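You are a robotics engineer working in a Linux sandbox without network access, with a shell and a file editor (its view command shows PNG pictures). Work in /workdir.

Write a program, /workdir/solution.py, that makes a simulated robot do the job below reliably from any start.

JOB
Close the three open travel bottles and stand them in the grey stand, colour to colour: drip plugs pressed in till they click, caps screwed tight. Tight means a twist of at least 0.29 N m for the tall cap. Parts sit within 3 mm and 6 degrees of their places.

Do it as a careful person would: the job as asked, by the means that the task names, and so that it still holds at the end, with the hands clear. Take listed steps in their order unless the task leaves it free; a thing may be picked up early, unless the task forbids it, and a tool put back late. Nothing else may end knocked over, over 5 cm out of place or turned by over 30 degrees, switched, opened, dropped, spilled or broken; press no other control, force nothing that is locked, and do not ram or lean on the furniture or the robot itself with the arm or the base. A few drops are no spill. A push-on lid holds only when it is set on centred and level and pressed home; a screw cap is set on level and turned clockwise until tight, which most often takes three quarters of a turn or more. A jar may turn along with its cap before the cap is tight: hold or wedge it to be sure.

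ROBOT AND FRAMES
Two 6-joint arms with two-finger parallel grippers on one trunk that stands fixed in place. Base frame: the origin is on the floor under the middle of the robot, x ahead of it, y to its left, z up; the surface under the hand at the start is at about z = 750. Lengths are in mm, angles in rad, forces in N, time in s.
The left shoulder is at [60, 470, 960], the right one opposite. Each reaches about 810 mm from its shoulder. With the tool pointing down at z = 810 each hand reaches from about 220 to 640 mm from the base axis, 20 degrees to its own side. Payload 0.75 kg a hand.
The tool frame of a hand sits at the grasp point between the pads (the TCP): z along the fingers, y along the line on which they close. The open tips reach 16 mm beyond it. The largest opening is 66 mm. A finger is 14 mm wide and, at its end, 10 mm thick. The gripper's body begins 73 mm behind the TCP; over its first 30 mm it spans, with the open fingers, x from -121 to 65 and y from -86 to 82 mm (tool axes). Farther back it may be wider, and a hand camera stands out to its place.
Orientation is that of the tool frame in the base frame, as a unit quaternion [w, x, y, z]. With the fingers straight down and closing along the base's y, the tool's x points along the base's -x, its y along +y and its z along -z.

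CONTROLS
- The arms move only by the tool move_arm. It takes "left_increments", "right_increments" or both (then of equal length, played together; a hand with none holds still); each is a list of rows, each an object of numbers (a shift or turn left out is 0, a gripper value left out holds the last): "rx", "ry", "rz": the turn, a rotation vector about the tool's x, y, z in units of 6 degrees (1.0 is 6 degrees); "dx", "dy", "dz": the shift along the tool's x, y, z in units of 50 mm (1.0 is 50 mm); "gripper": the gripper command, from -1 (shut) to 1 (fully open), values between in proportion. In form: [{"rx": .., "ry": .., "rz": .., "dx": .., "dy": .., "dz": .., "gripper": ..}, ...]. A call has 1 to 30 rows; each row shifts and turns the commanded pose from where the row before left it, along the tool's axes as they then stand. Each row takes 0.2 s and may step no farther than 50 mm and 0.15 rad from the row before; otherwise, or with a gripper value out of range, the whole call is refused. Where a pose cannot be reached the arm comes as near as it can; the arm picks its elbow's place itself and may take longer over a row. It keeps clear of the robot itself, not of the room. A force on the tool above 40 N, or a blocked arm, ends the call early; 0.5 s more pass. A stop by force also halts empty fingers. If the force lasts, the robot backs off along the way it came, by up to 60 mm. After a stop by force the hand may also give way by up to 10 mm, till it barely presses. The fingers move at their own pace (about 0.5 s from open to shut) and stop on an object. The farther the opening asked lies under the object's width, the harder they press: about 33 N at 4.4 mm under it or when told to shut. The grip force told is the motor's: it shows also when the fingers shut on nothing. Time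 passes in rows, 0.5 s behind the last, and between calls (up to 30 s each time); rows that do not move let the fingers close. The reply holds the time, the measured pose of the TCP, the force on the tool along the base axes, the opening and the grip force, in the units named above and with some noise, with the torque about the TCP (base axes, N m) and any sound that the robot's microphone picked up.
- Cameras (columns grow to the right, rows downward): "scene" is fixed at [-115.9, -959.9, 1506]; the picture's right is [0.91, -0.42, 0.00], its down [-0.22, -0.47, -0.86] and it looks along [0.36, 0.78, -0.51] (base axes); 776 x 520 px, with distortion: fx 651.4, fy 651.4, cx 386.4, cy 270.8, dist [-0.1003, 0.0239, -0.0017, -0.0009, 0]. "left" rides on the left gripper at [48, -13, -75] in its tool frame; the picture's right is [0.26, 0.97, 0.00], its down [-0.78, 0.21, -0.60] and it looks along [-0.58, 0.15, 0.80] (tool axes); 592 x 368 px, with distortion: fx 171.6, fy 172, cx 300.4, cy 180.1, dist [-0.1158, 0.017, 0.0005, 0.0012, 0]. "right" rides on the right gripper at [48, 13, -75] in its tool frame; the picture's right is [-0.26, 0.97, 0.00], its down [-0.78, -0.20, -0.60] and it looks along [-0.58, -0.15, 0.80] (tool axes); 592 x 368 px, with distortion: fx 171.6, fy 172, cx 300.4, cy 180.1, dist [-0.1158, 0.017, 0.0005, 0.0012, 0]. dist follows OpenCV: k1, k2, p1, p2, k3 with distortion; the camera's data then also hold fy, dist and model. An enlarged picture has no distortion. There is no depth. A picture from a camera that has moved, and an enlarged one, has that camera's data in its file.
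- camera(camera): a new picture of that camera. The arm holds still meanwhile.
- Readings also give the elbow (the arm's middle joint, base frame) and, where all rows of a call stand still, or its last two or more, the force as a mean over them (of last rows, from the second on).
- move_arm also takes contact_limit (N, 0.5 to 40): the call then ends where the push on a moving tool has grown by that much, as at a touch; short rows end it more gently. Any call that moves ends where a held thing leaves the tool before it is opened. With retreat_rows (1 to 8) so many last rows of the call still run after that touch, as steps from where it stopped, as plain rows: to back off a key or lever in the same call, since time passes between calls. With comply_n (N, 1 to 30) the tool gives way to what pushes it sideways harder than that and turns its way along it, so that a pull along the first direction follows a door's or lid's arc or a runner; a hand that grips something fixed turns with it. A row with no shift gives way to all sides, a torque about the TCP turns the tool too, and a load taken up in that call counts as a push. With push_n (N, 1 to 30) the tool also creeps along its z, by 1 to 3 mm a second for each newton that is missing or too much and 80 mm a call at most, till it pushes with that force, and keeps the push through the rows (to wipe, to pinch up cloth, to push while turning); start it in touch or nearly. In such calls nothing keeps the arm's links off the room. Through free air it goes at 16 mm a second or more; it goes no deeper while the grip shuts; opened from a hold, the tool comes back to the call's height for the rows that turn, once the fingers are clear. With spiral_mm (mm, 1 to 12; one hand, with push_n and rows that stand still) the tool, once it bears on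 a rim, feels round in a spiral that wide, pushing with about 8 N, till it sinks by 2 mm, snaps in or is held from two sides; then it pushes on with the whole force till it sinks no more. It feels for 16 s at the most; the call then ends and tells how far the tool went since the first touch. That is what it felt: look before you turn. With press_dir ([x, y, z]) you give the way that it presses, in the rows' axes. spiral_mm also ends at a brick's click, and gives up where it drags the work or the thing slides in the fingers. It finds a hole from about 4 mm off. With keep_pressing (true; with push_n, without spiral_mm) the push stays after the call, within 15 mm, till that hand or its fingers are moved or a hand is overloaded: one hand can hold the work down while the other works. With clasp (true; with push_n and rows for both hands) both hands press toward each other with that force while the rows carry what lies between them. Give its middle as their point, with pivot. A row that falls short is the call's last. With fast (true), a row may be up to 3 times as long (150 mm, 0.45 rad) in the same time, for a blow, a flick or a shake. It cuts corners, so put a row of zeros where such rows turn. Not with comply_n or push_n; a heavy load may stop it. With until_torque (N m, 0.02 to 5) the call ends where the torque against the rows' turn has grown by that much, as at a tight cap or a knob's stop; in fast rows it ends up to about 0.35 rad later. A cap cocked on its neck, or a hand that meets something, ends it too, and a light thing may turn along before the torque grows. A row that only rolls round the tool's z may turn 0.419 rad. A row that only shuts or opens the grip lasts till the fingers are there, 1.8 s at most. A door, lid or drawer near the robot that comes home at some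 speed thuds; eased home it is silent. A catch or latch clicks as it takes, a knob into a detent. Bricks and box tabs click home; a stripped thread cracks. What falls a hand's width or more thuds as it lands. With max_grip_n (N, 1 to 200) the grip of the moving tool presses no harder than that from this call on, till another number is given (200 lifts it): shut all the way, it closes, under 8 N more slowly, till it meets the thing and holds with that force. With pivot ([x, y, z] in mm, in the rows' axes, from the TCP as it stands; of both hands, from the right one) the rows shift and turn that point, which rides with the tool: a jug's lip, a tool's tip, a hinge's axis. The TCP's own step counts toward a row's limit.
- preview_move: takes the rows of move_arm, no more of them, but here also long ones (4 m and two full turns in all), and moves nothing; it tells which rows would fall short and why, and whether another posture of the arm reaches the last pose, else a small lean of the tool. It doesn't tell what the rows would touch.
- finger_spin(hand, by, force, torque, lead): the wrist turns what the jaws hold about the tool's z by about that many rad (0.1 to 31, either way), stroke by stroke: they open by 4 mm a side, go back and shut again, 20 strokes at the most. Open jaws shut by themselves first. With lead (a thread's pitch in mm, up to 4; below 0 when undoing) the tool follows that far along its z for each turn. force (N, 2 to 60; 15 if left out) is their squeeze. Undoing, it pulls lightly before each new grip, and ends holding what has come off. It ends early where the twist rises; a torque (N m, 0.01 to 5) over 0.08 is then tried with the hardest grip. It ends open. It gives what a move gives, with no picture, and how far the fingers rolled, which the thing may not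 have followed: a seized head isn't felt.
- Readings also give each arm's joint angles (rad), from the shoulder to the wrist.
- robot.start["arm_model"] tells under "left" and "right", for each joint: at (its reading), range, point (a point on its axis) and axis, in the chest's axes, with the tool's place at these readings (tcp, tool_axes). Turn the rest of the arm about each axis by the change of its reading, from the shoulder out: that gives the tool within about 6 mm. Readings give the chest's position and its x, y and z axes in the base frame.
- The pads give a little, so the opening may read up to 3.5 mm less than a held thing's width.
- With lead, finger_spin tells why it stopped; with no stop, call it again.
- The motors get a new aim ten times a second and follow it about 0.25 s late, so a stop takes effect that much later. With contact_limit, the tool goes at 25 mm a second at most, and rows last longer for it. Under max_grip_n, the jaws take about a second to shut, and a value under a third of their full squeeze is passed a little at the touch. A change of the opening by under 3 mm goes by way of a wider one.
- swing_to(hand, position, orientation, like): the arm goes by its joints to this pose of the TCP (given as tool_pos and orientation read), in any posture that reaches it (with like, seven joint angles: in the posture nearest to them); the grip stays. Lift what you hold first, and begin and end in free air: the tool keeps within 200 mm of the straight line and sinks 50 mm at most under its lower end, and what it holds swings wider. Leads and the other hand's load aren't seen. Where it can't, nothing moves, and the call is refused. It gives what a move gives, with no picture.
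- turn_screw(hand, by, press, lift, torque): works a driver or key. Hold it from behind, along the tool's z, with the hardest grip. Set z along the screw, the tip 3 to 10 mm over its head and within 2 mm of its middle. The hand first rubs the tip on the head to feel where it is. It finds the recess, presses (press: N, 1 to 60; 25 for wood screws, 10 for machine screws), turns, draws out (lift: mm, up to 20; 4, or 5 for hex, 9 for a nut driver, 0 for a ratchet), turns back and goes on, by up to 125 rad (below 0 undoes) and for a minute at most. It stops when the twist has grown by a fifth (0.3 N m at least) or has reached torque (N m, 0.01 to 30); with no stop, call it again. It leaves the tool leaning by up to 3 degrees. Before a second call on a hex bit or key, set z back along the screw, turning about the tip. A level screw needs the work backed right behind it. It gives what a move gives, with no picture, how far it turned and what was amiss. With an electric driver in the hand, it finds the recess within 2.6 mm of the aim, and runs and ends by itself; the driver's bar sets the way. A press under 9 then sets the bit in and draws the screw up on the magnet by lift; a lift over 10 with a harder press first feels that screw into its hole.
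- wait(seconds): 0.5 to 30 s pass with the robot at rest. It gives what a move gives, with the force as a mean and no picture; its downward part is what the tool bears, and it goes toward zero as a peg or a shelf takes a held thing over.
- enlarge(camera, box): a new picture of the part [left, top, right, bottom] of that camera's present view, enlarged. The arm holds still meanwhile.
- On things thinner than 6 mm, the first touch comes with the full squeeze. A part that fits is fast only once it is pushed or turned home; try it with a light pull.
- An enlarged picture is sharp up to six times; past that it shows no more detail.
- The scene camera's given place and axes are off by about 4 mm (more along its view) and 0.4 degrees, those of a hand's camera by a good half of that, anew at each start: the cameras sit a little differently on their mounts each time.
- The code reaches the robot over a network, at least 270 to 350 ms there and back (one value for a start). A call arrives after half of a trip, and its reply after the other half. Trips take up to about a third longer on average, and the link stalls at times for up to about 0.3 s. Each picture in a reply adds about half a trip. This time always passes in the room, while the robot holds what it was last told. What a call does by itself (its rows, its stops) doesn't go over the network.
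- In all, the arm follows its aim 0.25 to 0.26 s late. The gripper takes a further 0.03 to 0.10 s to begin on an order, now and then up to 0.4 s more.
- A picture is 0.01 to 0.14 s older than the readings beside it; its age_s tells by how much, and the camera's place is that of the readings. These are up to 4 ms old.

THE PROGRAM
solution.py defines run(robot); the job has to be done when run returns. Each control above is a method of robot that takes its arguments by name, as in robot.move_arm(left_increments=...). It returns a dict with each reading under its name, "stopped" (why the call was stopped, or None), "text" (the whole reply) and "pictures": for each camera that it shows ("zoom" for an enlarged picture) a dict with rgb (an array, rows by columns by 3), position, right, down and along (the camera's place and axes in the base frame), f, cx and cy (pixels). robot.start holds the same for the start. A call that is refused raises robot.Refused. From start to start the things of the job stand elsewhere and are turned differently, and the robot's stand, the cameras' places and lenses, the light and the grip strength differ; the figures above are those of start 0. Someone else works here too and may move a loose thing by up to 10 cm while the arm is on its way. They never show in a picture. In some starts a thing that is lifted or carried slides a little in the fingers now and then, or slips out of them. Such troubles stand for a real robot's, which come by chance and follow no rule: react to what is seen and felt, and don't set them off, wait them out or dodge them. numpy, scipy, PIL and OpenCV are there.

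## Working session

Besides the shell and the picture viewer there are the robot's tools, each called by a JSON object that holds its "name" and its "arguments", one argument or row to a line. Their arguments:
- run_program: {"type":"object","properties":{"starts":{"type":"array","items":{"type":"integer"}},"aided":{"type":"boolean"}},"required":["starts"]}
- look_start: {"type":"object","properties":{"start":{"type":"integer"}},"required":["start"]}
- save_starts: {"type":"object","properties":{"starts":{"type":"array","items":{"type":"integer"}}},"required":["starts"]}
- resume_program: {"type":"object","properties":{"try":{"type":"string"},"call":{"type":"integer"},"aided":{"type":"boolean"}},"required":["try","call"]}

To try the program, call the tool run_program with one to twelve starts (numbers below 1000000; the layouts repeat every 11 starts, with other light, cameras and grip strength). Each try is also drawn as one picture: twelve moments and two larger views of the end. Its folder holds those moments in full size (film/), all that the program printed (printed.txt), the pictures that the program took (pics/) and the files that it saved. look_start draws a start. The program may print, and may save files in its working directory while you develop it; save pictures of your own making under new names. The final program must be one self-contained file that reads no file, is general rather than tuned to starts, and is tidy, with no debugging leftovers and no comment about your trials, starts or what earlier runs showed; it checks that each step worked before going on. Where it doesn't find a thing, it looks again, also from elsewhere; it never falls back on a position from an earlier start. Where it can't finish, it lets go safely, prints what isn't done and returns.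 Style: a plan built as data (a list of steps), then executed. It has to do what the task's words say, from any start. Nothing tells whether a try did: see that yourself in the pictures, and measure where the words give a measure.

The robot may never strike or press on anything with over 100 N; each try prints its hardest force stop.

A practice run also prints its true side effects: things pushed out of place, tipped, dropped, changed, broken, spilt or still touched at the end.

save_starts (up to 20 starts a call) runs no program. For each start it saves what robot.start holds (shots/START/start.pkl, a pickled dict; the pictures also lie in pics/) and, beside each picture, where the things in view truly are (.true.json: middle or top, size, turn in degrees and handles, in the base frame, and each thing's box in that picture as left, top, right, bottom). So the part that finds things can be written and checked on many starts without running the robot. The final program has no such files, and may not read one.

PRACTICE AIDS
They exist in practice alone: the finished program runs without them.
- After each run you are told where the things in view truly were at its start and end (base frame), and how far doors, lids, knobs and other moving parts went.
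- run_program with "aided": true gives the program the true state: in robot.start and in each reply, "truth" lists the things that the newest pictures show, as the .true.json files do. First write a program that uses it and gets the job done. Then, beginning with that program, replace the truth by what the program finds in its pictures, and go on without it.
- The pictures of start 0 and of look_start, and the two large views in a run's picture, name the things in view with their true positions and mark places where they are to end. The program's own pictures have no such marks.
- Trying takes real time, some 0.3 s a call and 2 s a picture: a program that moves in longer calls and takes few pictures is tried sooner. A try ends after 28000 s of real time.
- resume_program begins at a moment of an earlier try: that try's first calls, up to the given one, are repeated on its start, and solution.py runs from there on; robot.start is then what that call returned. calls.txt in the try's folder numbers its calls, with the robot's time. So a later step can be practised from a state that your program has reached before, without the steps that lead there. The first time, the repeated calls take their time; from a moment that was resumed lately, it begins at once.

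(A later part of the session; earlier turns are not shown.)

```bash
cd /workdir/dev && cat p3_arm.py p4_paths.py
```

```text
# ---------------------------------------------------------------- one arm

FULL_OPENING = 66.0
JOINT_STIFFNESS = np.array([65.0, 235.0, 190.0, 25.0, 100.0, 25.0]) * 1000
JOINT_TOLERANCE = np.array([0.4, 0.4, 0.6, 1.5, 1.2, 3.0]) / 1000


class Arm:
    """One arm: its readings, the pose it was told, and the calibration that links them to the room."""

    def __init__(self, robot, side):
        self.robot, self.side = robot, side
        start = robot.start
        chest = frame(np.array(start["chest axes"]).T, start["chest position"])
        self.told = Chain(start["arm_model"][side], chest)
        self.true = Chain(start["arm_model"][side], chest)
        self.lens = View(start["pictures"][side])
        self.heard = ""
        self.read(start)
        self.told_mount = inverse(self.told.pose(self.joints)) @ self.lens.told
        self.mount = self.told_mount
        self.aim = self.joints.copy()
        self.way = np.zeros(6)
        self.trim = np.zeros((2, 6))
        self.sightings = []
        self.in_step = False
        self.load = self.origin = self.retreat = None
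        self.opening = FULL_OPENING
        self.rest = self.told.solve(frame(hand_axes(0), self.told.shoulder * [1, 1, 0] + [290, 0, 1030]))

    # readings

    def read(self, reply):
        self.reply = reply
        self.heard += str(reply.get("heard") or "")
        w, x, y, z = reply[f"{self.side}_orientation"]
        pose = frame(Rotation.from_quat([x, y, z, w]).as_matrix(), reply[f"{self.side}_tool_pos"])
        joints = np.array(reply[f"{self.side}_joint angles"])[Chain.JOINTS]
        self.joints = self.refined(joints, pose, 8e-4)
        self.width = reply[f"{self.side}_width"]
        self.force = np.array(reply[f"{self.side}_wrist_force"], float)
        self.moment = np.array(reply[f"{self.side}_moment"], float)

    def refined(self, joints, pose, turn_noise):
        weight = 1 / np.repeat([0.1, turn_noise], 3)
        slope = np.r_[self.told.jacobian(joints) * weight[:, None], np.eye(6) / 5e-4]
        error = np.r_[gap(self.told.pose(joints), pose) * weight, np.zeros(6)]
        return joints + np.linalg.lstsq(slope, error, rcond=None)[0]

    @property
    def pose(self):
        return self.true.pose(self.joints)

    @property
    def carried(self):
        return self.load.moved(self.pose)

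    def holds_load(self):
        return self.load is not None and self.width > self.origin.grip.width - 4

    def heard_click(self):
        return "snap" in self.heard or "click" in self.heard

    def heading_to(self, point):
        return bearing(point - self.true.shoulder)

    def distance_to(self, point):
        return norm((point - self.true.shoulder)[:2])

    def solve(self, pose):
        joints = self.true.solve(pose, 0.1)
        if joints is None:
            raise Setback(f"the {self.side} arm cannot reach {pose[:3, 3].round()}")
        return joints

    # pictures

    def look(self, points=None, margin=0.0):
        """A picture from the hand, enlarged to the points and so many millimetres around them."""
        self.lens.pose = self.pose @ self.mount
        view = take_picture(self.robot, self.side, self.lens, points, margin)
        view.joints = self.refined(self.joints, view.told @ inverse(self.told_mount), 2e-4)
        self.place(view)
        return view

    def place(self, view):
        view.tool = self.true.pose(view.joints)
        view.pose = view.tool @ self.mount

    def sight_stand(self, view, stand):
        """Keep what a picture of the stand tells of the camera's true pose."""
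        seen, score = spot_stand(view, stand.centre, 70)
        starts = [view.pose] * (len(self.sightings) > 2) + [stand_as_seen(stand, seen) @ view.pose] * (score > 0.3)
        fits = [fit_to_stand(view, stand, start, [30] * 3 + [0.1] * 3) for start in starts]
        pose, curvature, share = max(fits, key=lambda fit: fit[2], default=(None, None, 0))
        if share < 0.5:
            return False
        spread = np.linalg.inv(curvature + np.eye(6) * 1e-6) + np.diag([0.4] * 3 + [0.003] * 3) ** 2
        weight = np.linalg.cholesky(np.linalg.inv(spread)).T
        self.sightings.append((view.joints, pose, stand.centre, weight))
        return True

    def calibrate(self, mount_shift=None):
        """Fit the joints' zeros, the base and the camera's mount to the sightings of the stand."""
        prior = np.array([0.02] * 3 + [0.035] * 3 + [20, 20, 5, 0.015, 0.015, 0.05] + [2.5] * 3 + [0.005] * 3)
        expected = np.zeros(len(prior))
        if mount_shift is not None:
            expected[12:15], prior[12:15] = mount_shift, 0.3

        def adopt(x):
            self.true.zero = x[:6]
            self.true.base = self.told.base @ nudge(x[6:12])
            self.mount = shifted(self.told_mount @ nudge(np.r_[0, 0, 0, x[15:]]), x[12:15])

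        def misfit(scaled):
            adopt(expected + scaled * prior)
            errors = [scaled]
            for joints, pose, centre, weight in self.sightings:
                change = self.true.pose(joints) @ self.mount @ inverse(pose)
                errors.append(weight @ np.r_[carry(change, centre) - centre, turn_of(change)])
            return np.concatenate(errors)

        fit = least_squares(misfit, np.zeros(len(prior)), loss="soft_l1", f_scale=2.5)
        errors = np.linalg.norm(misfit(fit.x)[len(prior):].reshape(-1, 6), axis=1)
        if len(errors) > 4 and errors.max() > 6:
            del self.sightings[errors.argmax()]
            return self.calibrate(mount_shift)
        return errors

    # motion

    def lead(self, joints, way):
        """How far the aim has to lie ahead of each joint, against weight and friction."""
        elbow, wrist, tool = self.told.links(joints)
        outward = unit((wrist - self.told.shoulder) * [1, 1, 0])
        arm, fore, hand = ((b - a) @ outward for a, b in
                           ((self.told.shoulder, wrist), (elbow, wrist), (wrist, tool[:3, 3])))
        sag = np.array([0, 0.039 * arm + 0.012 * hand, 0.036 * fore + 0.01 * hand, 0, 0.022 * hand, 0])
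        drag = np.array([4.5, 2 + 0.56 * sag[1], 7.0, 2.0, 2.5, 5.5])
        trim = np.where(way > 0, self.trim[0], self.trim[1]) * abs(way)
        return (way * drag - sag) / 1000 + trim

    def aims_for(self, path):
        """The aims that lead the joints along a path, with the slack taken up first."""
        aims, previous = [], self.joints
        for joints in path:
            step = joints - previous
            moving = abs(step) > JOINT_TOLERANCE
            way = np.where(moving, np.sign(step), self.way)
            if not aims and (way != self.way).any():
                slack = previous + self.lead(previous, np.where(way != self.way, 0.6 * way, way))
                aims.append(np.where(way != self.way, slack, self.aim))
            self.way, previous = way, np.where(moving, joints, previous)
            aims.append(joints + self.lead(joints, way))
        return aims

    def rows_for(self, aims):
        rows, pose = [], self.told.pose(self.aim)
        for aim in aims:
            target = self.told.pose(aim)
            step = gap(pose, target)
            count = int(max(norm(step[:3]) / 48, norm(step[3:]) / 0.147)) + 1
            start = pose
            for k in range(1, count + 1):
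                after = blend(start, target, k / count)
                local = inverse(pose) @ after
                values = np.r_[local[:3, 3] / 50, turn_of(local) / (6 * DEG)]
                rows.append(dict(zip(("dx", "dy", "dz", "rx", "ry", "rz"), map(float, values))))
                pose = after
            self.aim = aim
        return rows

    def send(self, rows, **options):
        """Play rows; a call that ends early leaves the told pose unknown."""
        for first in range(0, len(rows), 30):
            self.read(self.robot.move_arm(**{f"{self.side}_increments": rows[first:first + 30]}, **options))
            if self.reply["stopped"]:
                self.in_step = False
                return False
        return True

    def swing(self, joints):
        """Go by the joints, which also makes the told pose known again."""
        way = np.where(abs(joints - self.joints) > 2e-3, np.sign(joints - self.joints), 0)
        aim = joints + self.lead(joints, way)
        pose = self.told.pose(aim)
        x, y, z, w = Rotation.from_matrix(pose[:3, :3]).as_quat()
        self.read(self.robot.swing_to(hand=self.side, position=pose[:3, 3].tolist(),
                                      orientation=[w, x, y, z], like=np.insert(aim, 2, 0).tolist()))
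        self.aim, self.way, self.in_step = aim, way, not self.reply["stopped"]
        if not self.in_step:
            raise Setback(f"the {self.side} arm was stopped: {self.reply['stopped']}")

    def follow(self, path, learn=0.5, push=0.0):
        """Follow joints, pushing down with a force; in free air, learn from the error that is left."""
        if not self.in_step:
            self.swing(self.joints)
        moving = abs(path[-1] - self.joints) > JOINT_TOLERANCE
        aims = np.array(self.aims_for(path)) - self.told.jacobian(path[-1])[2] * push / JOINT_STIFFNESS
        if not self.send(self.rows_for(aims)):
            raise Setback(f"the {self.side} arm was stopped: {self.reply['stopped']}")
        error = np.clip(path[-1] - self.joints, -0.005, 0.005) * moving
        self.trim = np.clip(self.trim + learn * error * [self.way > 0, self.way < 0], -0.012, 0.012)

    def line(self, pose, speed=120.0):
        """The joint path of a straight move, eased at both ends."""
        here = self.pose
        step = gap(here, pose)
        count = int(max(norm(step[:3]) / speed, norm(step[3:]) / 0.55) / 0.2 * 1.25) + 2
        shares = np.arange(1, count + 1) / count
        shares = shares - np.sin(2 * np.pi * shares) / (2 * np.pi) * 0.35
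        return [self.solve(blend(here, pose, share)) for share in shares]

    def go(self, pose, speed=120.0, learn=0.5):
        self.follow(self.line(pose, speed), learn)

    def inch(self, pose, point, learn=0.6):
        """A small step that brings a point of the tool exactly to where the pose has it.

        The big joints have wide slack, so where they would have to turn back the wrist stands in.
        """
        joints = self.solve(pose)
        slope = self.true.jacobian(joints)
        slope = np.r_[slope[:3] + np.cross(slope[3:].T, pose[:3, :3] @ point).T, slope[3:] * 25]
        back = (joints - self.joints) * self.way < 0
        for held in ([0] + [k for k in (1, 2) if back[k]], [0]):
            change = np.zeros(6)
            change[held] = (self.joints - joints)[held]
            change[change == 0] = np.linalg.lstsq(slope[:, change == 0], -slope @ change, rcond=None)[0]
            error = slope @ change
            if abs(change).max() < 0.04 and norm(error[:3]) < 0.2 and norm(error[3:]) < 0.5:
                joints, self.way[0] = joints + change, 0
                break
        self.follow([(self.joints + joints) / 2, joints], learn)

    def glide(self, leg):
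        """Follow joints, eased at both ends."""
        shares = np.linspace(0, 1, int(len(leg) * 0.8) + 3)[1:]
        places = (shares - np.sin(2 * np.pi * shares) / (2 * np.pi) * 0.3) * (len(leg) - 1)
        if len(leg) > 1:
            self.follow(np.array([np.interp(places, np.arange(len(leg)), q) for q in leg.T]).T)

    def run_leg(self, leg):
        """Follow a leg of a route; past a straight wrist the arm has to go by its joints."""
        leg = np.array(leg)
        straight = np.flatnonzero(abs(leg[:, 4]) < 0.3)
        if len(straight):
            first, last = max(straight[0] - 1, 0), min(straight[-1] + 1, len(leg) - 1)
            self.glide(leg[:first + 1])
            try:
                self.swing(leg[last])
                leg = leg[last:]
            except self.robot.Refused:
                leg = leg[first:]
        self.glide(leg)
        if abs(self.joints - leg[-1]).max() > 0.06:
            self.swing(leg[-1])

    def relax(self):
        """Stop pushing and twisting, so that the hand stays put when it lets go."""
        if self.in_step:
            self.way = np.zeros(6)
            self.send(self.rows_for([self.joints + self.lead(self.joints, self.way)] * 2))

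    def open(self, opening):
        self.opening = opening
        self.send([{"gripper": 2 * opening / FULL_OPENING - 1}])

    def shut(self):
        self.send([{"gripper": -1.0}, {}])


def take_picture(robot, camera, lens, points=None, margin=0.0):
    if points is not None:
        around = np.r_[np.eye(3), -np.eye(3)] * margin
        pixels = lens.project(np.reshape(points, (-1, 1, 3)) + around).reshape(-1, 2)
        low, high = pixels.min(0), pixels.max(0)
        half = np.maximum((high - low) / 2, lens.size / 12)
        middle = np.clip((low + high) / 2, np.minimum(half, lens.size / 2),
                         np.maximum(lens.size - half, lens.size / 2))
        box = np.r_[np.maximum(middle - half, 0), np.minimum(middle + half, lens.size)]
        if (half < 0.42 * lens.size).all():
            reply = robot.enlarge(camera=camera, box=[int(round(v)) for v in box])
            return View(reply["pictures"]["zoom"])
    return View(robot.camera(camera=camera)["pictures"][camera])


# ---------------------------------------------------------------- moving clear of things

def segment_distance(points, a, b):
    share = np.clip((points - a) @ (b - a) / ((b - a) @ (b - a)), 0, 1)
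    return np.linalg.norm(points - a - share[:, None] * (b - a), axis=1)


def body_points(arm, joints, opening):
    """Points over the gripper and along the forearm."""
    elbow, wrist, tool = arm.true.links(joints)
    forearm = wrist + np.outer(np.linspace(0, 0.7, 5), elbow - wrist) - UP * 35
    return np.r_[carry(tool, Hand(arm.side, round(opening)).skin), forearm]


def gap_to_arm(points, arm, joints, opening):
    """The least distance of points from an arm in a posture."""
    elbow, wrist, tool = arm.true.links(joints)
    near = points[segment_distance(points, wrist, tool[:3, 3]) < 170]
    least = Hand(arm.side, round(opening)).distance(tool, near).min() if len(near) else 45.0
    return min(least, segment_distance(points, wrist, elbow).min() - 45,
               segment_distance(points, elbow, arm.true.shoulder).min() - 55)


def reach_for(arm, pose):
    """Joints for a pose, drawn in toward the shoulder as far as the arm's length demands."""
    inward = -level(arm.heading_to(pose[:3, 3]))
    for back in range(0, 130, 10):
        joints = arm.true.solve(shifted(pose, inward * back), 0.35)
        if joints is not None:
            return joints
    return None


def steady(path, most=0.35):
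    """Whether a path of joints is complete and without jumps."""
    return all(q is not None for q in path) and abs(np.diff(path, axis=0)).max() < most


def joint_leg(arm, start, end):
    count = int(max(abs(end - start).max() / 0.1,
                    norm(gap(arm.true.pose(start), arm.true.pose(end))[:3]) / 22)) + 1
    return [start + (end - start) * share for share in np.linspace(0, 1, count + 1)]


def straight_leg(arm, start, end):
    first, last = arm.true.pose(start), arm.true.pose(end)
    step = gap(first, last)
    count = int(max(norm(step[3:]) / 0.1, norm(step[:3]) / 22)) + 1
    leg = [start] + [arm.true.solve(blend(first, last, (k + 1) / count), 0.1) for k in range(count)]
    return leg if steady(leg) and abs(np.array(leg)[:, 4]).min() > 0.25 else None


class Mover:
    """Finds and follows ways for the arms through the room."""

    def __init__(self, arms, room):
        self.arms, self.room = arms, room

    def other(self, arm):
        return self.arms[SIDES[1 - SIDES.index(arm.side)]]

    def clearance(self, arm, joints, opening, load=None, alone=False):
        """Room left around an arm and its load, which is a part posed in the tool's frame."""
        points = body_points(arm, joints, opening)
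        if load is not None:
            points = np.r_[points, carry(arm.true.pose(joints), load.points())]
        least = self.room.clearance(points)
        if alone:
            return least
        other = self.other(arm)
        return min(least, gap_to_arm(points, other, other.joints, other.width) - 3)

    def route(self, arm, start, goal, opening, load=None, alone=False):
        """Legs of joints from one posture to another, as low as is safe, or None."""
        ends = [self.clearance(arm, q, opening, load, alone=alone) for q in (start, goal)]
        spots = [arm.true.pose(q)[:3, 3] for q in (start, goal)]
        most_tilt = load and max(load.moved(arm.true.pose(q)).tilt for q in (start, goal)) + 10 * DEG

        def safe(joints):
            pose = arm.true.pose(joints)
            need = min([14.0] + [end - 1 + 0.15 * norm(pose[:3, 3] - spot) for end, spot in zip(ends, spots)])
            spills = load is not None and load.kind == "bottle" and load.moved(pose).tilt > most_tilt
            return not spills and self.clearance(arm, joints, opening, load, alone=alone) >= need

        def leg(a, b):
            for option in (straight_leg(arm, a, b), joint_leg(arm, a, b)):
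                if option is not None and all(safe(q) for q in option[1:]):
                    return option
            return None

        def raised(joints, height):
            pose = arm.true.pose(joints)
            return joints if pose[2, 3] > height - 5 else reach_for(arm, shifted(pose, UP * (height - pose[2, 3])))

        detours = [[]] + [[raised(start, z), raised(goal, z)] for z in (870, 900, 930, 960, 1000, 1040)]
        detours += [[raised(start, z), arm.rest, raised(goal, z)] for z in (940, 1020)]
        for detour in detours:
            if any(q is None for q in detour):
                continue
            stops, legs = [start, *detour, goal], []
            for a, b in zip(stops, stops[1:]):
                if abs(a - b).max() > 1e-6:
                    legs.append(leg(a, b))
                    if legs[-1] is None:
                        break
            else:
                return legs
        return None

    def travel(self, arm, goal, opening=None):
        width = arm.width if opening is None else max(opening, arm.width)
        legs = self.route(arm, arm.joints, goal, width, arm.load)
        if legs is None:
            raise Setback(f"the {arm.side} arm has no clear way")
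        for leg in legs:
            arm.run_leg(leg)
        if opening is not None and abs(opening - arm.width) > 3:
            arm.open(opening)

    def rest(self, arm):
        """Send an arm to its resting place, after the other one if that is in its way."""
        if abs(arm.joints - arm.rest).max() > 0.05:
            if self.route(arm, arm.joints, arm.rest, arm.width, arm.load) is None:
                self.travel(self.other(arm), self.other(arm).rest)
            self.travel(arm, arm.rest)
```

```bash
cd /workdir/dev && cat p5_eyes.py p2d_parts.py
```

```text
# ---------------------------------------------------------------- looking at the table

# Poses for seeing the stand: out and sideways from it, height, lean and roll (degrees).
STAND_VIEWS = ((0, 0, 1000, 0, 0), (20, 0, 930, 0, -60), (20, 0, 930, 0, 60), (-60, 100, 950, 0, 30),
               (-60, -100, 950, 0, -30), (-50, 0, 925, 40, 0), (-130, 0, 950, 65, 0),
               (-110, -30, 925, 55, 25), (-30, 0, 950, 35, 155), (-60, 30, 960, 30, -150))
# Poses for seeing the table: out and aside from the stand's middle, height, lean and heading inward.
TABLE_VIEWS = ((-90, 190, 1090, 15, 0), (20, 260, 1020, 5, 25), (-60, 130, 1000, 22, -15), (90, 200, 1060, -8, 60))


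class Eyes:
    """Calibrates the cameras on the stand and finds the parts."""

    def __init__(self, robot, arms):
        self.robot, self.arms = robot, arms
        self.scene = View(robot.start["pictures"]["scene"])
        self.scene_fix, self.scene_aimed = np.eye(4), False
        self.room = self.mover = None

    def from_scene(self, points=None, margin=0.0):
        view = take_picture(self.robot, "scene", self.scene, points, margin)
        view.pose = self.scene_fix @ view.told
        return view

    # the stand

    def find_stand(self):
        """Spot the stand from the hands' resting places or else from farther in."""
        ahead = np.array([420.0, 0.0, STAND_Z])
        for inward in (0, 200, 330):
            for arm in self.arms.values():
                spot = arm.told.pose(arm.rest)[:3, 3]
                spot[1] -= np.sign(spot[1]) * inward
                arm.swing(arm.solve(frame(hand_axes(arm.heading_to(spot)), spot)))
            for look in (lambda: self.from_scene([ahead], 260), *(arm.look for arm in self.arms.values())):
                view = look()
                stand, score = spot_stand(view, ahead, 260)
                if score > 0.4:
                    stand = settle_stand(view, stand)
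                    self.room = Room(stand)
                    self.mover = Mover(self.arms, self.room)
                    return
        raise Setback("the stand is not in sight")

    def holes(self):
        return [self.room.stand.hole(colour) for colour in COLOURS]

    def calibrate(self, arm):
        """Tie an arm's readings and its camera to the stand and to its own fingers."""
        stand = self.room.stand
        self.mover.rest(self.mover.other(arm))
        arm.sightings, shifts = [], []
        arm.open(36)
        for out, aside, height, lean, roll in STAND_VIEWS:
            radius = min(arm.distance_to(stand.centre) + out, 530 + 200 * np.sin(lean * DEG))
            heading = arm.heading_to(stand.centre) + aside / radius
            spot = np.r_[(arm.true.shoulder + level(heading) * radius)[:2], height]
            joints = arm.true.solve(frame(hand_axes(heading, lean * DEG, roll * DEG * arm.true.sign), spot))
            if joints is None or self.mover.clearance(arm, joints, FULL_OPENING) < 5:
                continue
            self.mover.travel(arm, joints)
            if arm.width < 50:
                view = arm.look(carry(arm.pose, [[0, -28, TIP_Z], [0, 28, TIP_Z], [0, 0, -15]]), 8)
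                view.pose = view.tool @ arm.told_mount
                shifts += [shift for shift in [fit_fingers(view, arm.width)] if shift is not None]
                if len(shifts) == 2:
                    arm.open(FULL_OPENING)
            if arm.sight_stand(arm.look(self.holes(), 32 if arm.sightings else 60), stand):
                arm.calibrate(np.mean(shifts, 0) if shifts else None)
        arm.open(FULL_OPENING)
        if len(arm.sightings) < 5:
            raise Setback(f"the {arm.side} hand's camera does not make out the stand")

    def aim_scene(self):
        stand = self.room.stand
        view = self.from_scene(self.holes(), 60)
        seen, score = spot_stand(view, stand.centre, 60)
        if score > 0.4:
            start = stand_as_seen(stand, settle_stand(view, seen)) @ view.pose
            pose, _, share = fit_to_stand(view, stand, start, [4] * 3 + [0.005] * 3)
            if share > 0.6:
                self.scene_fix, self.scene_aimed = pose @ inverse(view.told), True
                self.scene.pose = self.scene_fix @ self.scene.told

    # finding parts

    def covers(self, view, arm, part=None):
        """Outlines of the fingers, and of whatever else is known to lie in front of a part."""
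        solids, others = [], list(self.room.parts.values())
        if arm is not None:
            fingers = finger_solids(arm.width) + finger_solids(arm.width, FINGER_ROOT)
            solids += [carry(view.tool, finger) for finger in fingers]
            others += [arm.load.moved(view.tool)] if arm.load else []
        for other in others if part else ():
            toward, offset = colour_middle(part) - view.eye, colour_middle(other) - view.eye
            if other.key != part.key and norm(offset) < norm(toward) and angle_between(offset, toward) < 0.7:
                solids += opaque_solids(other)
        return [hull_of(view, solid) for solid in solids]

    def take_posts(self, which):
        """Bring both hands to a pair of places from which they overlook the table."""
        out, aside, height, lean, heading = TABLE_VIEWS[which % len(TABLE_VIEWS)]
        for arm, way in zip(self.arms.values(), (1, -1)):
            spot = self.room.stand.centre * [1, 1, 0] + [out, way * aside, height]
            joints = reach_for(arm, frame(hand_axes(-way * heading * DEG, lean * DEG), spot))
            if joints is not None and self.mover.route(arm, arm.joints, joints, FULL_OPENING) is not None:
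                self.mover.travel(arm, joints, FULL_OPENING)

    def all_cameras(self, point, margin):
        """Enlarged pictures of a point from every camera that faces it."""
        sights = []
        for arm in self.arms.values():
            arm.lens.pose = arm.pose @ arm.mount
            if arm.lens.shows(arm.lens.project(point), 4):
                view = arm.look(point, margin)
                sights.append(Sight(view, self.covers(view, arm), 1.5))
        if self.scene.shows(self.scene.project(point), 4):
            sights.append(Sight(self.from_scene(point, margin), [], 3.5))
        return sights

    def overview(self):
        corners = [self.room.stand.centre + [x, y, -20] for x in (-130, 270) for y in (-380, 380)]
        views = [(arm.look(), arm) for arm in self.arms.values()] + [(self.from_scene(corners, 20), None)]
        return [(Sight(view, self.covers(view, arm)), arm) for view, arm in views]

    def search(self, wanted):
        """Look for parts, given by kind and colour, from post after post till all are found."""
        room, wanted, unsure = self.room, set(wanted), []
        for key in wanted:
            room.parts.pop(key, None)
        begun, room.surveyed = room.surveyed, room.surveyed and all(kind != "bottle" for kind, _ in wanted)
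        for post in range(len(TABLE_VIEWS) + 1):
            self.take_posts(post)
            if not self.scene_aimed:
                self.aim_scene()
            overview = [sight for sight, _ in self.overview()]
            for colour in COLOURS:
                kinds = [kind for kind, its_colour in wanted if its_colour == colour]
                found = self.search_table(colour, kinds, overview, post > 0)
                found += [self.search_seat(kind, colour) for kind in kinds
                          if begun and kind not in [part.kind for part, _ in found]]
                for part, sights in filter(None, found):
                    if not self.adopt(part, sights):
                        unsure.append(part.key)
            wanted -= set(room.parts)
            if not wanted:
                break
        room.surveyed = True
        for key in unsure:
            self.look_at_end(room.parts[key])

    def search_table(self, colour, kinds, overview, also_fallen):
        """The best match for each kind among the patches of a colour, with its pictures."""
        best = {}
        groups = ((804, [k for k in kinds if k == "bottle"]),
                  (765, [k for k in kinds if k != "bottle" or also_fallen]))
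        for height, group in groups:
            shape = "bottle" if height > 785 else "cap"
            for spot in colour_spots(overview, shape, colour, self.room.stand, height)[:7] if group else []:
                sure = [part for score, part, _ in best.values() if score > 0.75]
                if set(group) <= {part.kind for part in sure}:
                    break
                if any(p.colour == colour and p.distance(spot[None])[0] < 3
                       for p in [*self.room.parts.values(), *sure]):
                    continue
                sights = self.all_cameras(spot, 32)
                if len(sights) > 1:
                    part, score = recognise(group, colour, spot, self.room.level_at(spot), sights)
                    if score > max(0.55, best.get(part.kind, (0,))[0]):
                        best[part.kind] = (score, part, sights)
        return [(part, sights) for _, part, sights in best.values()]

    def search_seat(self, kind, colour):
        """A part that is in or on its place, with its pictures, or None."""
        seat = self.room.seat(kind, colour)
        sights = self.all_cameras(colour_middle(seat), 36)
        for rise in (0, 8, 18) if len(sights) > 1 else ():
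            part = fit_part(seat.shifted(UP * rise), sights, [4, 4, 4, 0.2, 0.2, 0.1], (6, 4, 2.5, 1.5, 1))
            if agreement(sights) > 0.6:
                return part, sights
        return None

    def adopt(self, part, sights):
        """Note a part that was found; tells whether it is clear which way round it lies."""
        verdicts = {top_looks_closed(sight, part) for sight in sights} - {None} if part.kind == "cap" else {True}
        if verdicts == {False}:
            part = part.turned_over()
        if self.room.is_loose(part) and self.room.is_flat(part.middle, 18):
            floor = self.room.level_at(part.middle)
            if part.points()[:, 2].min() < floor + 3:
                part = (part.stood_up() if part.tilt < 8 * DEG else part).set_on(floor)
        self.room.note(part)
        return len(verdicts) == 1 or part.tilt < 40 * DEG

    def look_at_end(self, cap):
        """Go and see which end of a lying cap is the open one."""
        for off, end, swing, arm in itertools.product((0, 20, -20, 35, -35), (0, 180), (0, 35, -35), self.arms.values()):
            toward = bearing(cap.axis) + (end + off) * DEG
            axes = hand_axes(toward + swing * DEG, 28 * DEG)
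            eye = cap.middle + 180 * unit(UP - level(toward))
            joints = arm.true.solve(frame(axes, eye - axes @ arm.mount[:3, 3]), 0.35)
            if joints is None or self.mover.clearance(arm, joints, FULL_OPENING, alone=True) < 12:
                continue
            self.mover.rest(self.mover.other(arm))
            self.mover.travel(arm, joints, FULL_OPENING)
            seen, sight = self.fit_from(arm, cap)
            verdict = seen and top_looks_closed(sight, seen)
            if verdict is not None:
                return self.room.note(seen if verdict else seen.turned_over())

    def review(self):
        """Search again for the loose parts that are no longer where they were."""
        overview, gone = self.overview(), []
        for part in filter(self.room.is_loose, self.room.parts.values()):
            verdicts = {Sight(s.view, self.covers(s.view, arm, part)).shows(part) for s, arm in overview}
            if verdicts - {None} == {False}:
                gone.append(part.key)
        if gone:
            self.search(gone)

    # close looks

    def fit_from(self, arm, part, reach=9, sway=0.05, depth=1.5):
        """A part as a hand's camera shows it now (None if it is not there), and the picture."""
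        view = arm.look(part.points(), 6 + reach)
        sight = Sight(view, self.covers(view, arm, part))
        closed = self.room.is_closed(part.colour) and not self.room.is_loose(part)
        sway = 0.01 if part.kind == "bottle" else sway
        fits = []
        for guess in (part, slid_into_place(part, [sight], reach)):
            fitted = fit_part(guess, [sight], [4, 4, depth, sway, sway, 0.15], closed=closed)
            fits.append((sight.share, fitted))
            if sight.share > 0.85:
                break
        sight.share, fitted = max(fits, key=lambda fit: fit[0])
        return fitted if sight.share > 0.5 and sight.shows(fitted) is not False else None, sight

    def confirm(self, arm, part, *leeway):
        seen, _ = self.fit_from(arm, part, *leeway)
        if seen is None:
            self.room.forget(part)
            raise Setback(f"{part} is not where it was")
        self.room.note(seen)
        return seen

    def check_load(self, arm):
        """See how the held part sits in the fingers."""
        view = arm.look(arm.carried.points(), 8)
        sight, axes = Sight(view, self.covers(view, arm)), view.tool[:3, :3]
        pads = frame(np.eye(3), PADS)
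        fits = []
        for slide, tip in ((0, 0), (6, 0), (0, 15), (0, -15), (12, 0), (0, 30), (0, -30)):
            guess = arm.load.moved(view.tool @ pads @ frame(rot_y(tip * DEG), np.zeros(3)) @ inverse(pads))
            fitted = fit_part(guess.shifted(-UP * slide), [sight], [2.5, 0.6, 2.5, 0.01, 0.08, 0.01], basis=axes)
            fits.append((sight.share - 0.02 * len(fits), fitted))
            if sight.share > 0.8:
                break
        share, fitted = max(fits, key=lambda fit: fit[0])
        if share > 0.5:
            arm.load = fitted.moved(inverse(view.tool))

    def is_lifted(self, arm, bottle):
        """Whether a bottle has come up with the plug that the hand holds."""
        view = arm.look(bottle.points(), 15)
        sight, shares = Sight(view, self.covers(view, arm, bottle)), []
        for rise in (0, 8, 12, 16):
            fit_part(bottle.shifted(UP * rise), [sight], [1.5, 1.5, 1.5, 0.02, 0.02, 0.01], closed=True)
            shares.append(sight.share)
        return max(shares[1:]) > max(shares[0], 0.4) + 0.15

    def plain_share(self, arm, tool, points):
        """How many of the points the camera of a loaded hand would see from a pose."""
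        view = copy.copy(arm.lens)
        view.tool, view.pose = tool, tool @ arm.mount
        covers = self.covers(view, arm) + [hull_of(view, solid) for solid in opaque_solids(arm.load.moved(tool))]
        return uncovered(view, view.project(points), covers).mean()

    def find_seat(self, arm, kind, colour):
        """The place for the held part, as the hand's camera shows what it is to sit in or on."""
        room = self.room
        if kind == "bottle":
            view = arm.look(self.holes(), 28)
            pose, _, share = fit_to_stand(view, room.stand, view.pose, [3, 3, 0.3, 1e-4, 1e-4, 0.02])
            if share > 0.15:
                room.stand = moved_stand(room.stand, view.pose @ inverse(pose))
            return room.seat(kind, colour)
        below = self.confirm(arm, room.seat("bottle" if kind == "plug" else "plug", colour), 4, 0.01, 0.2)
        return Part(kind, colour, upright(np.r_[below.middle[:2], HOLE_FLOOR_Z + SEAT_HEIGHT[kind]]))


# ---------------------------------------------------------------- parts in pictures

LYING_TILT = {"bottle": 90 * DEG, "plug": 117 * DEG, "cap": 90 * DEG}
COLOUR_HEIGHT = {"bottle": 49.3, "plug": 9.0, "cap": 16.5}


def arc_normals(view, points, outward):
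    pixels = view.project(points)
    normals = unit(np.gradient(pixels, axis=0)[:, ::-1] * [1, -1])
    side = ((view.project(points + 0.1 * outward) - pixels) * normals).sum(1)
    return np.c_[points, pixels, normals * np.sign(side)[:, None]]


def band_outline(view, bottle):
    """The near edges and the sides of the band: the glass bends whatever lies behind them."""
    low, high, radius = BAND
    eye = carry(inverse(bottle.pose), view.eye)
    half = np.arccos(radius / max(np.hypot(*eye[:2]), radius + 3))
    around = np.array([level(bearing(eye) + share * half) for share in np.linspace(-0.9, 0.9, 24)])
    edges = [(around * radius + UP * low, -UP), (around * radius + UP * high, UP)]
    for side in (level(bearing(eye) - half), level(bearing(eye) + half)):
        edges.append((side * radius + np.outer(np.linspace(low + 2, high - 2, 12), UP), side))
    rows = [arc_normals(view, carry(bottle.pose, points), bottle.pose[:3, :3] @ way) for points, way in edges]
    return np.split(np.concatenate(rows), [3, 5], 1)


def part_outline(view, part):
    if part.kind == "bottle":
        return band_outline(view, part)
    return outline(view, [carry(part.pose, solid) for solid in solids_of(part.kind)])


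def colour_middle(part):
    return part.foot + part.axis * COLOUR_HEIGHT[part.kind]


def opaque_solids(part):
    if part.kind == "bottle":
        return [carry(part.pose, np.concatenate([circle(16) * BAND[2] + UP * z for z in BAND[:2]]))]
    return [carry(part.pose, solid) for solid in solids_of(part.kind, 16)]


def uncovered(view, pixels, covers, margin=1.5):
    free = view.shows(pixels, 2)
    for hull in covers:
        free &= depth_in(hull, pixels) < -margin
    return free


def rim_outline(view, part):
    """The edges of the flat faces that look toward the camera, where the part does not hide them."""
    ring, rows = circle(48) @ part.pose[:3, :3].T, [np.zeros((0, 7))]
    hulls = [hull_of(view, carry(part.pose, solid)) for solid in solids_of(part.kind)]
    for piece, height, radius in RIMS[part.kind]:
        middle = part.foot + part.axis * height
        if unit(view.eye - middle) @ part.axis > 0.15:
            points = (middle + ring * radius)[::1 if radius > 5 else 3]
            pixels, normals = loop_normals(view, points, points - middle)
            rows.append(np.c_[points, pixels, normals][uncovered(view, pixels, hulls[piece + 1:])])
    return np.split(np.concatenate(rows), [3, 5], 1)


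def mouth_edges(view, bottle, covers, span):
    """The dark line of a bottle's mouth, if the picture looks into it."""
    ring = circle(48) @ bottle.pose[:3, :3].T
    points = bottle.foot + bottle.axis * MOUTH[0] + ring * MOUTH[1]
    if unit(view.eye - points.mean(0)) @ bottle.axis < 0.45 or view.scale(points[0]) < 2:
        return np.zeros((0, 7)), 0
    pixels, normals = loop_normals(view, points, ring)
    reach = int(np.clip(1.8 * view.scale(points[0]), 3, 14))
    steps, light = profiles(view, "light", pixels, normals, span + reach / 2)
    beside = np.minimum(light[:, :-2 * reach], light[:, 2 * reach:])
    offset, dip = peaks(steps[reach:-reach], 1 - light[:, reach:-reach] / (beside + 5))
    free = uncovered(view, pixels, covers)
    return np.c_[points, pixels + normals * offset[:, None], normals][free & (dip > 0.2)], 0.7 * free.sum()


def edges_of(view, part, covers, span, closed):
    """Model points of a part with the edges found for them, and how many points should have shown.

    Colour fades where a face is seen at a grazing angle, so close pictures go by any sharp edge too.
    """
    points, pixels, normals = part_outline(view, part)
    edges, usable = colour_edges(view, part.colour, pixels, normals, span)
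    free = uncovered(view, pixels, covers) & ~view.is_black(pixels - 2 * normals)
    if part.kind == "plug" and closed:
        free &= (points - part.foot) @ part.axis > SEAT_DEPTH["plug"] + 1
    scale, found = view.scale(part.middle), []
    if scale > 3:
        sharp, clear = sharp_edges(view, edges, normals, 1.5)
        edges[clear] = sharp[clear]
        if span < 2.5 * scale:
            edges[~usable], usable[~usable] = sharp_edges(view, pixels[~usable], normals[~usable], span)
        rim, places, outward = rim_outline(view, part)
        sharp, clear = sharp_edges(view, places, outward, span)
        plain = uncovered(view, places, covers)
        found.append((np.c_[rim, sharp, outward][plain & clear], 0.8 * plain.sum()))
    if part.kind == "bottle" and not closed:
        found.append(mouth_edges(view, part, covers, span))
    rows, counts = zip((np.c_[points, edges, normals][free & usable], free.sum()), *found)
    return np.concatenate(rows), sum(counts)


@dataclass(eq=False)
class Sight:
    """A picture of a part, the outlines that cover it there and how far (mm) its aim may be off."""
    view: View
    covers: list
    drift: float = 0.0
    share: float = 0.0
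    count: float = 0.0
    fitted_pose: np.ndarray = None

    def tint(self, colour, points):
        """How fully points show a colour (0 to 1), and which of them are in plain view."""
        pixels = self.view.project(points)
        plain = uncovered(self.view, pixels, self.covers) & ~self.view.is_black(pixels)
        return np.clip(2 * self.view.sample(colour, pixels, 0) / TINT_LEVEL[colour] - 1, 0, 1), plain

    def near_side(self, kind, points):
        """Where colour shows for parts at these points: a bottle has it on its wall only."""
        return points + unit((self.view.eye - points) * [1, 1, 0]) * (BAND[2] if kind == "bottle" else 0)

    def shows(self, part):
        """Whether a part is where it is thought to be, or None if that place is hidden."""
        spot = self.near_side(part.kind, colour_middle(part))
        tint, plain = self.tint(part.colour, spot + block(*[(-3, 0, 3)] * 3))
        return tint[plain].mean() > 0.4 if plain.mean() > 0.7 else None


def slid_into_place(part, sights, reach):
    """The part, shifted level to where the pictures have its colour inside its outline only."""
    ticks = np.arange(-reach, reach + 1, 3.0)
    shifts = block(ticks, ticks, [0])
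    score = -0.2 * np.linalg.norm(shifts, axis=1)
    for view in (sight.view for sight in sights):
        points, _, normals = part_outline(view, part)
        pixels, step = view.project(points + shifts[:, None]), normals * 2.5 * view.scale(part.middle)
        for way in (-1, 1):
            tint = view.sample(part.colour, pixels + way * step, 0) / TINT_LEVEL[part.colour]
            score -= way * np.clip(2 * tint - 1, 0, 1).sum(1)
    return part.shifted(shifts[score.argmax()])


def fit_part(part, sights, sigma, slacks=(5, 3.5, 2, 1.2, 0.8), basis=np.eye(3), closed=False):
    """Move a part till its edges lie on its pictures; each sight is told how well they then do."""
    centre = frame(basis, colour_middle(part))
    local = inverse(centre) @ part.pose
    scales = [sight.view.scale(centre[:3, 3]) for sight in sights]
    sigma = np.r_[sigma, np.repeat([max(sight.drift, 1e-3) for sight in sights], 2)]
    x = np.zeros(len(sigma))

    def camera(k, x):
        pose = sights[k].view.pose
        return shifted(pose, pose[:3, :2] @ x[6 + 2 * k:8 + 2 * k])

    for slack in slacks:
        pose, data = centre @ nudge(x[:6]) @ local, []
        for k, (sight, scale) in enumerate(zip(sights, scales)):
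            span = max(2.0, slack * scale)
            aimed = copy.copy(sight.view)
            aimed.pose = camera(k, x)
            rows, sight.count = edges_of(aimed, replace(part, pose=pose), sight.covers, span, closed)
            data.append((carry(inverse(pose), rows[:, :3]), rows[:, 3:5], rows[:, 5:], max(0.4, span / 6)))

        def misfits(x):
            pose = centre @ nudge(x[:6]) @ local
            return [((sights[k].view.project(carry(pose, points), camera(k, x)) - edges) * normals).sum(1)
                    for k, (points, edges, normals, _) in enumerate(data)]

        x, _ = robust_fit(lambda x: np.concatenate([m / d[3] for m, d in zip(misfits(x), data)]),
                          x, sigma, 1.0, 2)
    for k, (sight, scale, misfit) in enumerate(zip(sights, scales, misfits(x))):
        sight.fitted_pose = camera(k, x)
        sight.share = min(1.0, (abs(misfit) < max(0.8, 0.4 * scale)).sum() / max(sight.count, 25))
    return replace(part, pose=centre @ nudge(x[:6]) @ local)


def agreement(sights):
    """How well a fit suits its pictures, with the worst of three or more left out."""
    shares = sorted(sight.share for sight in sights)
    return float(np.mean(shares[-2:]) * 0.85 + np.mean(shares) * 0.15) if len(shares) > 1 else 0.0


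def resting(kind, colour, spot, floor, tilt=0.0, heading=0.0):
    """A part at rest on a floor, with the middle of its colour over a spot."""
    part = Part(kind, colour, frame(rot_z(heading) @ rot_y(tilt), np.zeros(3)))
    return part.shifted(spot - colour_middle(part)).set_on(floor)


def recognise(kinds, colour, spot, floor, sights):
    """The part and pose that best explain a patch of colour, and their agreement with the pictures."""
    guesses = []
    for kind in kinds:
        standing = resting(kind, colour, spot, floor)
        guesses.append(slid_into_place(standing, sights, 18) if kind == "bottle" else standing)
        if kind != "bottle" or spot[2] < 785:
            turns = range(0, 180 if kind == "cap" else 360, 45)
            guesses += [resting(kind, colour, spot, floor, LYING_TILT[kind], turn * DEG) for turn in turns]
    for slacks, keep in (((7, 4, 2), 4), ((4, 3, 2, 1.2, 1), 1)):
        rated = []
        for guess in guesses:
            sway = 0.02 if guess.kind == "bottle" else 0.25
            fitted = fit_part(guess, sights, [6, 6, 3, sway, sway, 0.35], slacks)
            afloat = abs(fitted.points()[:, 2].min() - floor)
            rated.append((agreement(sights) - 0.03 * max(afloat - 7, 0), fitted))
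        rated.sort(key=lambda pair: -pair[0])
        guesses = [fitted for _, fitted in rated[:keep]]
    return guesses[0], rated[0][0]


def top_looks_closed(sight, cap):
    """Whether the end of a cap that a picture shows agrees with its pose; None if neither end shows."""
    view = sight.view
    facing = unit(view.eye - cap.middle) @ cap.axis
    end = cap.middle + cap.axis * np.sign(facing) * cap.length / 2
    rings = np.concatenate([end + circle(24) @ cap.pose[:3, :3].T * radius for radius in (3, 6, 8, 10)])
    pixels = view.project(rings, sight.fitted_pose)
    if abs(facing) < 0.45 or sight.share < 0.6 or not uncovered(view, pixels, sight.covers).all() or (
            np.mean(view.sample(cap.colour, pixels) > TINT_LEVEL[cap.colour]) < 0.9):
        return None
    light = np.log(view.sample("light", pixels) + 5)
    slope = np.c_[rings - end, np.ones(len(light))]
    unevenness = np.std(light - slope @ np.linalg.lstsq(slope, light, rcond=1e-6)[0])
    return None if 0.025 < unevenness < 0.05 else (unevenness < 0.03) == (facing > 0)


def colour_spots(sights, kind, colour, stand, height):
    """Places at one height where several pictures agree on a colour, the clearest first."""
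    cell = 3.0
    along, sideways = np.meshgrid(np.arange(-430, 411, cell), np.arange(-315, 191, cell))
    ground = np.stack([along, sideways, 0 * along], -1) @ rot_z(stand.heading).T + stand.centre
    ground[..., 2] = height
    votes, voters = 0, 0
    for sight in sights:
        tint, plain = sight.tint(colour, sight.near_side(kind, ground))
        votes, voters = votes + tint * plain, voters + plain
    share = np.float32(np.clip(votes - 1, 0, None) / np.maximum(voters - 1, 1))
    share[(abs(along) < 95) & (abs(sideways) < 31)] = 0
    share = cv2.GaussianBlur(share, (0, 0), 5 / cell) * np.where(sideways < -265, 0.5, 1)
    tops = np.argwhere((share == cv2.dilate(share, np.ones((9, 9)))) & (share > 0.2))
    return [ground[tuple(top)] for top in sorted(tops, key=lambda top: -share[tuple(top)])]
```

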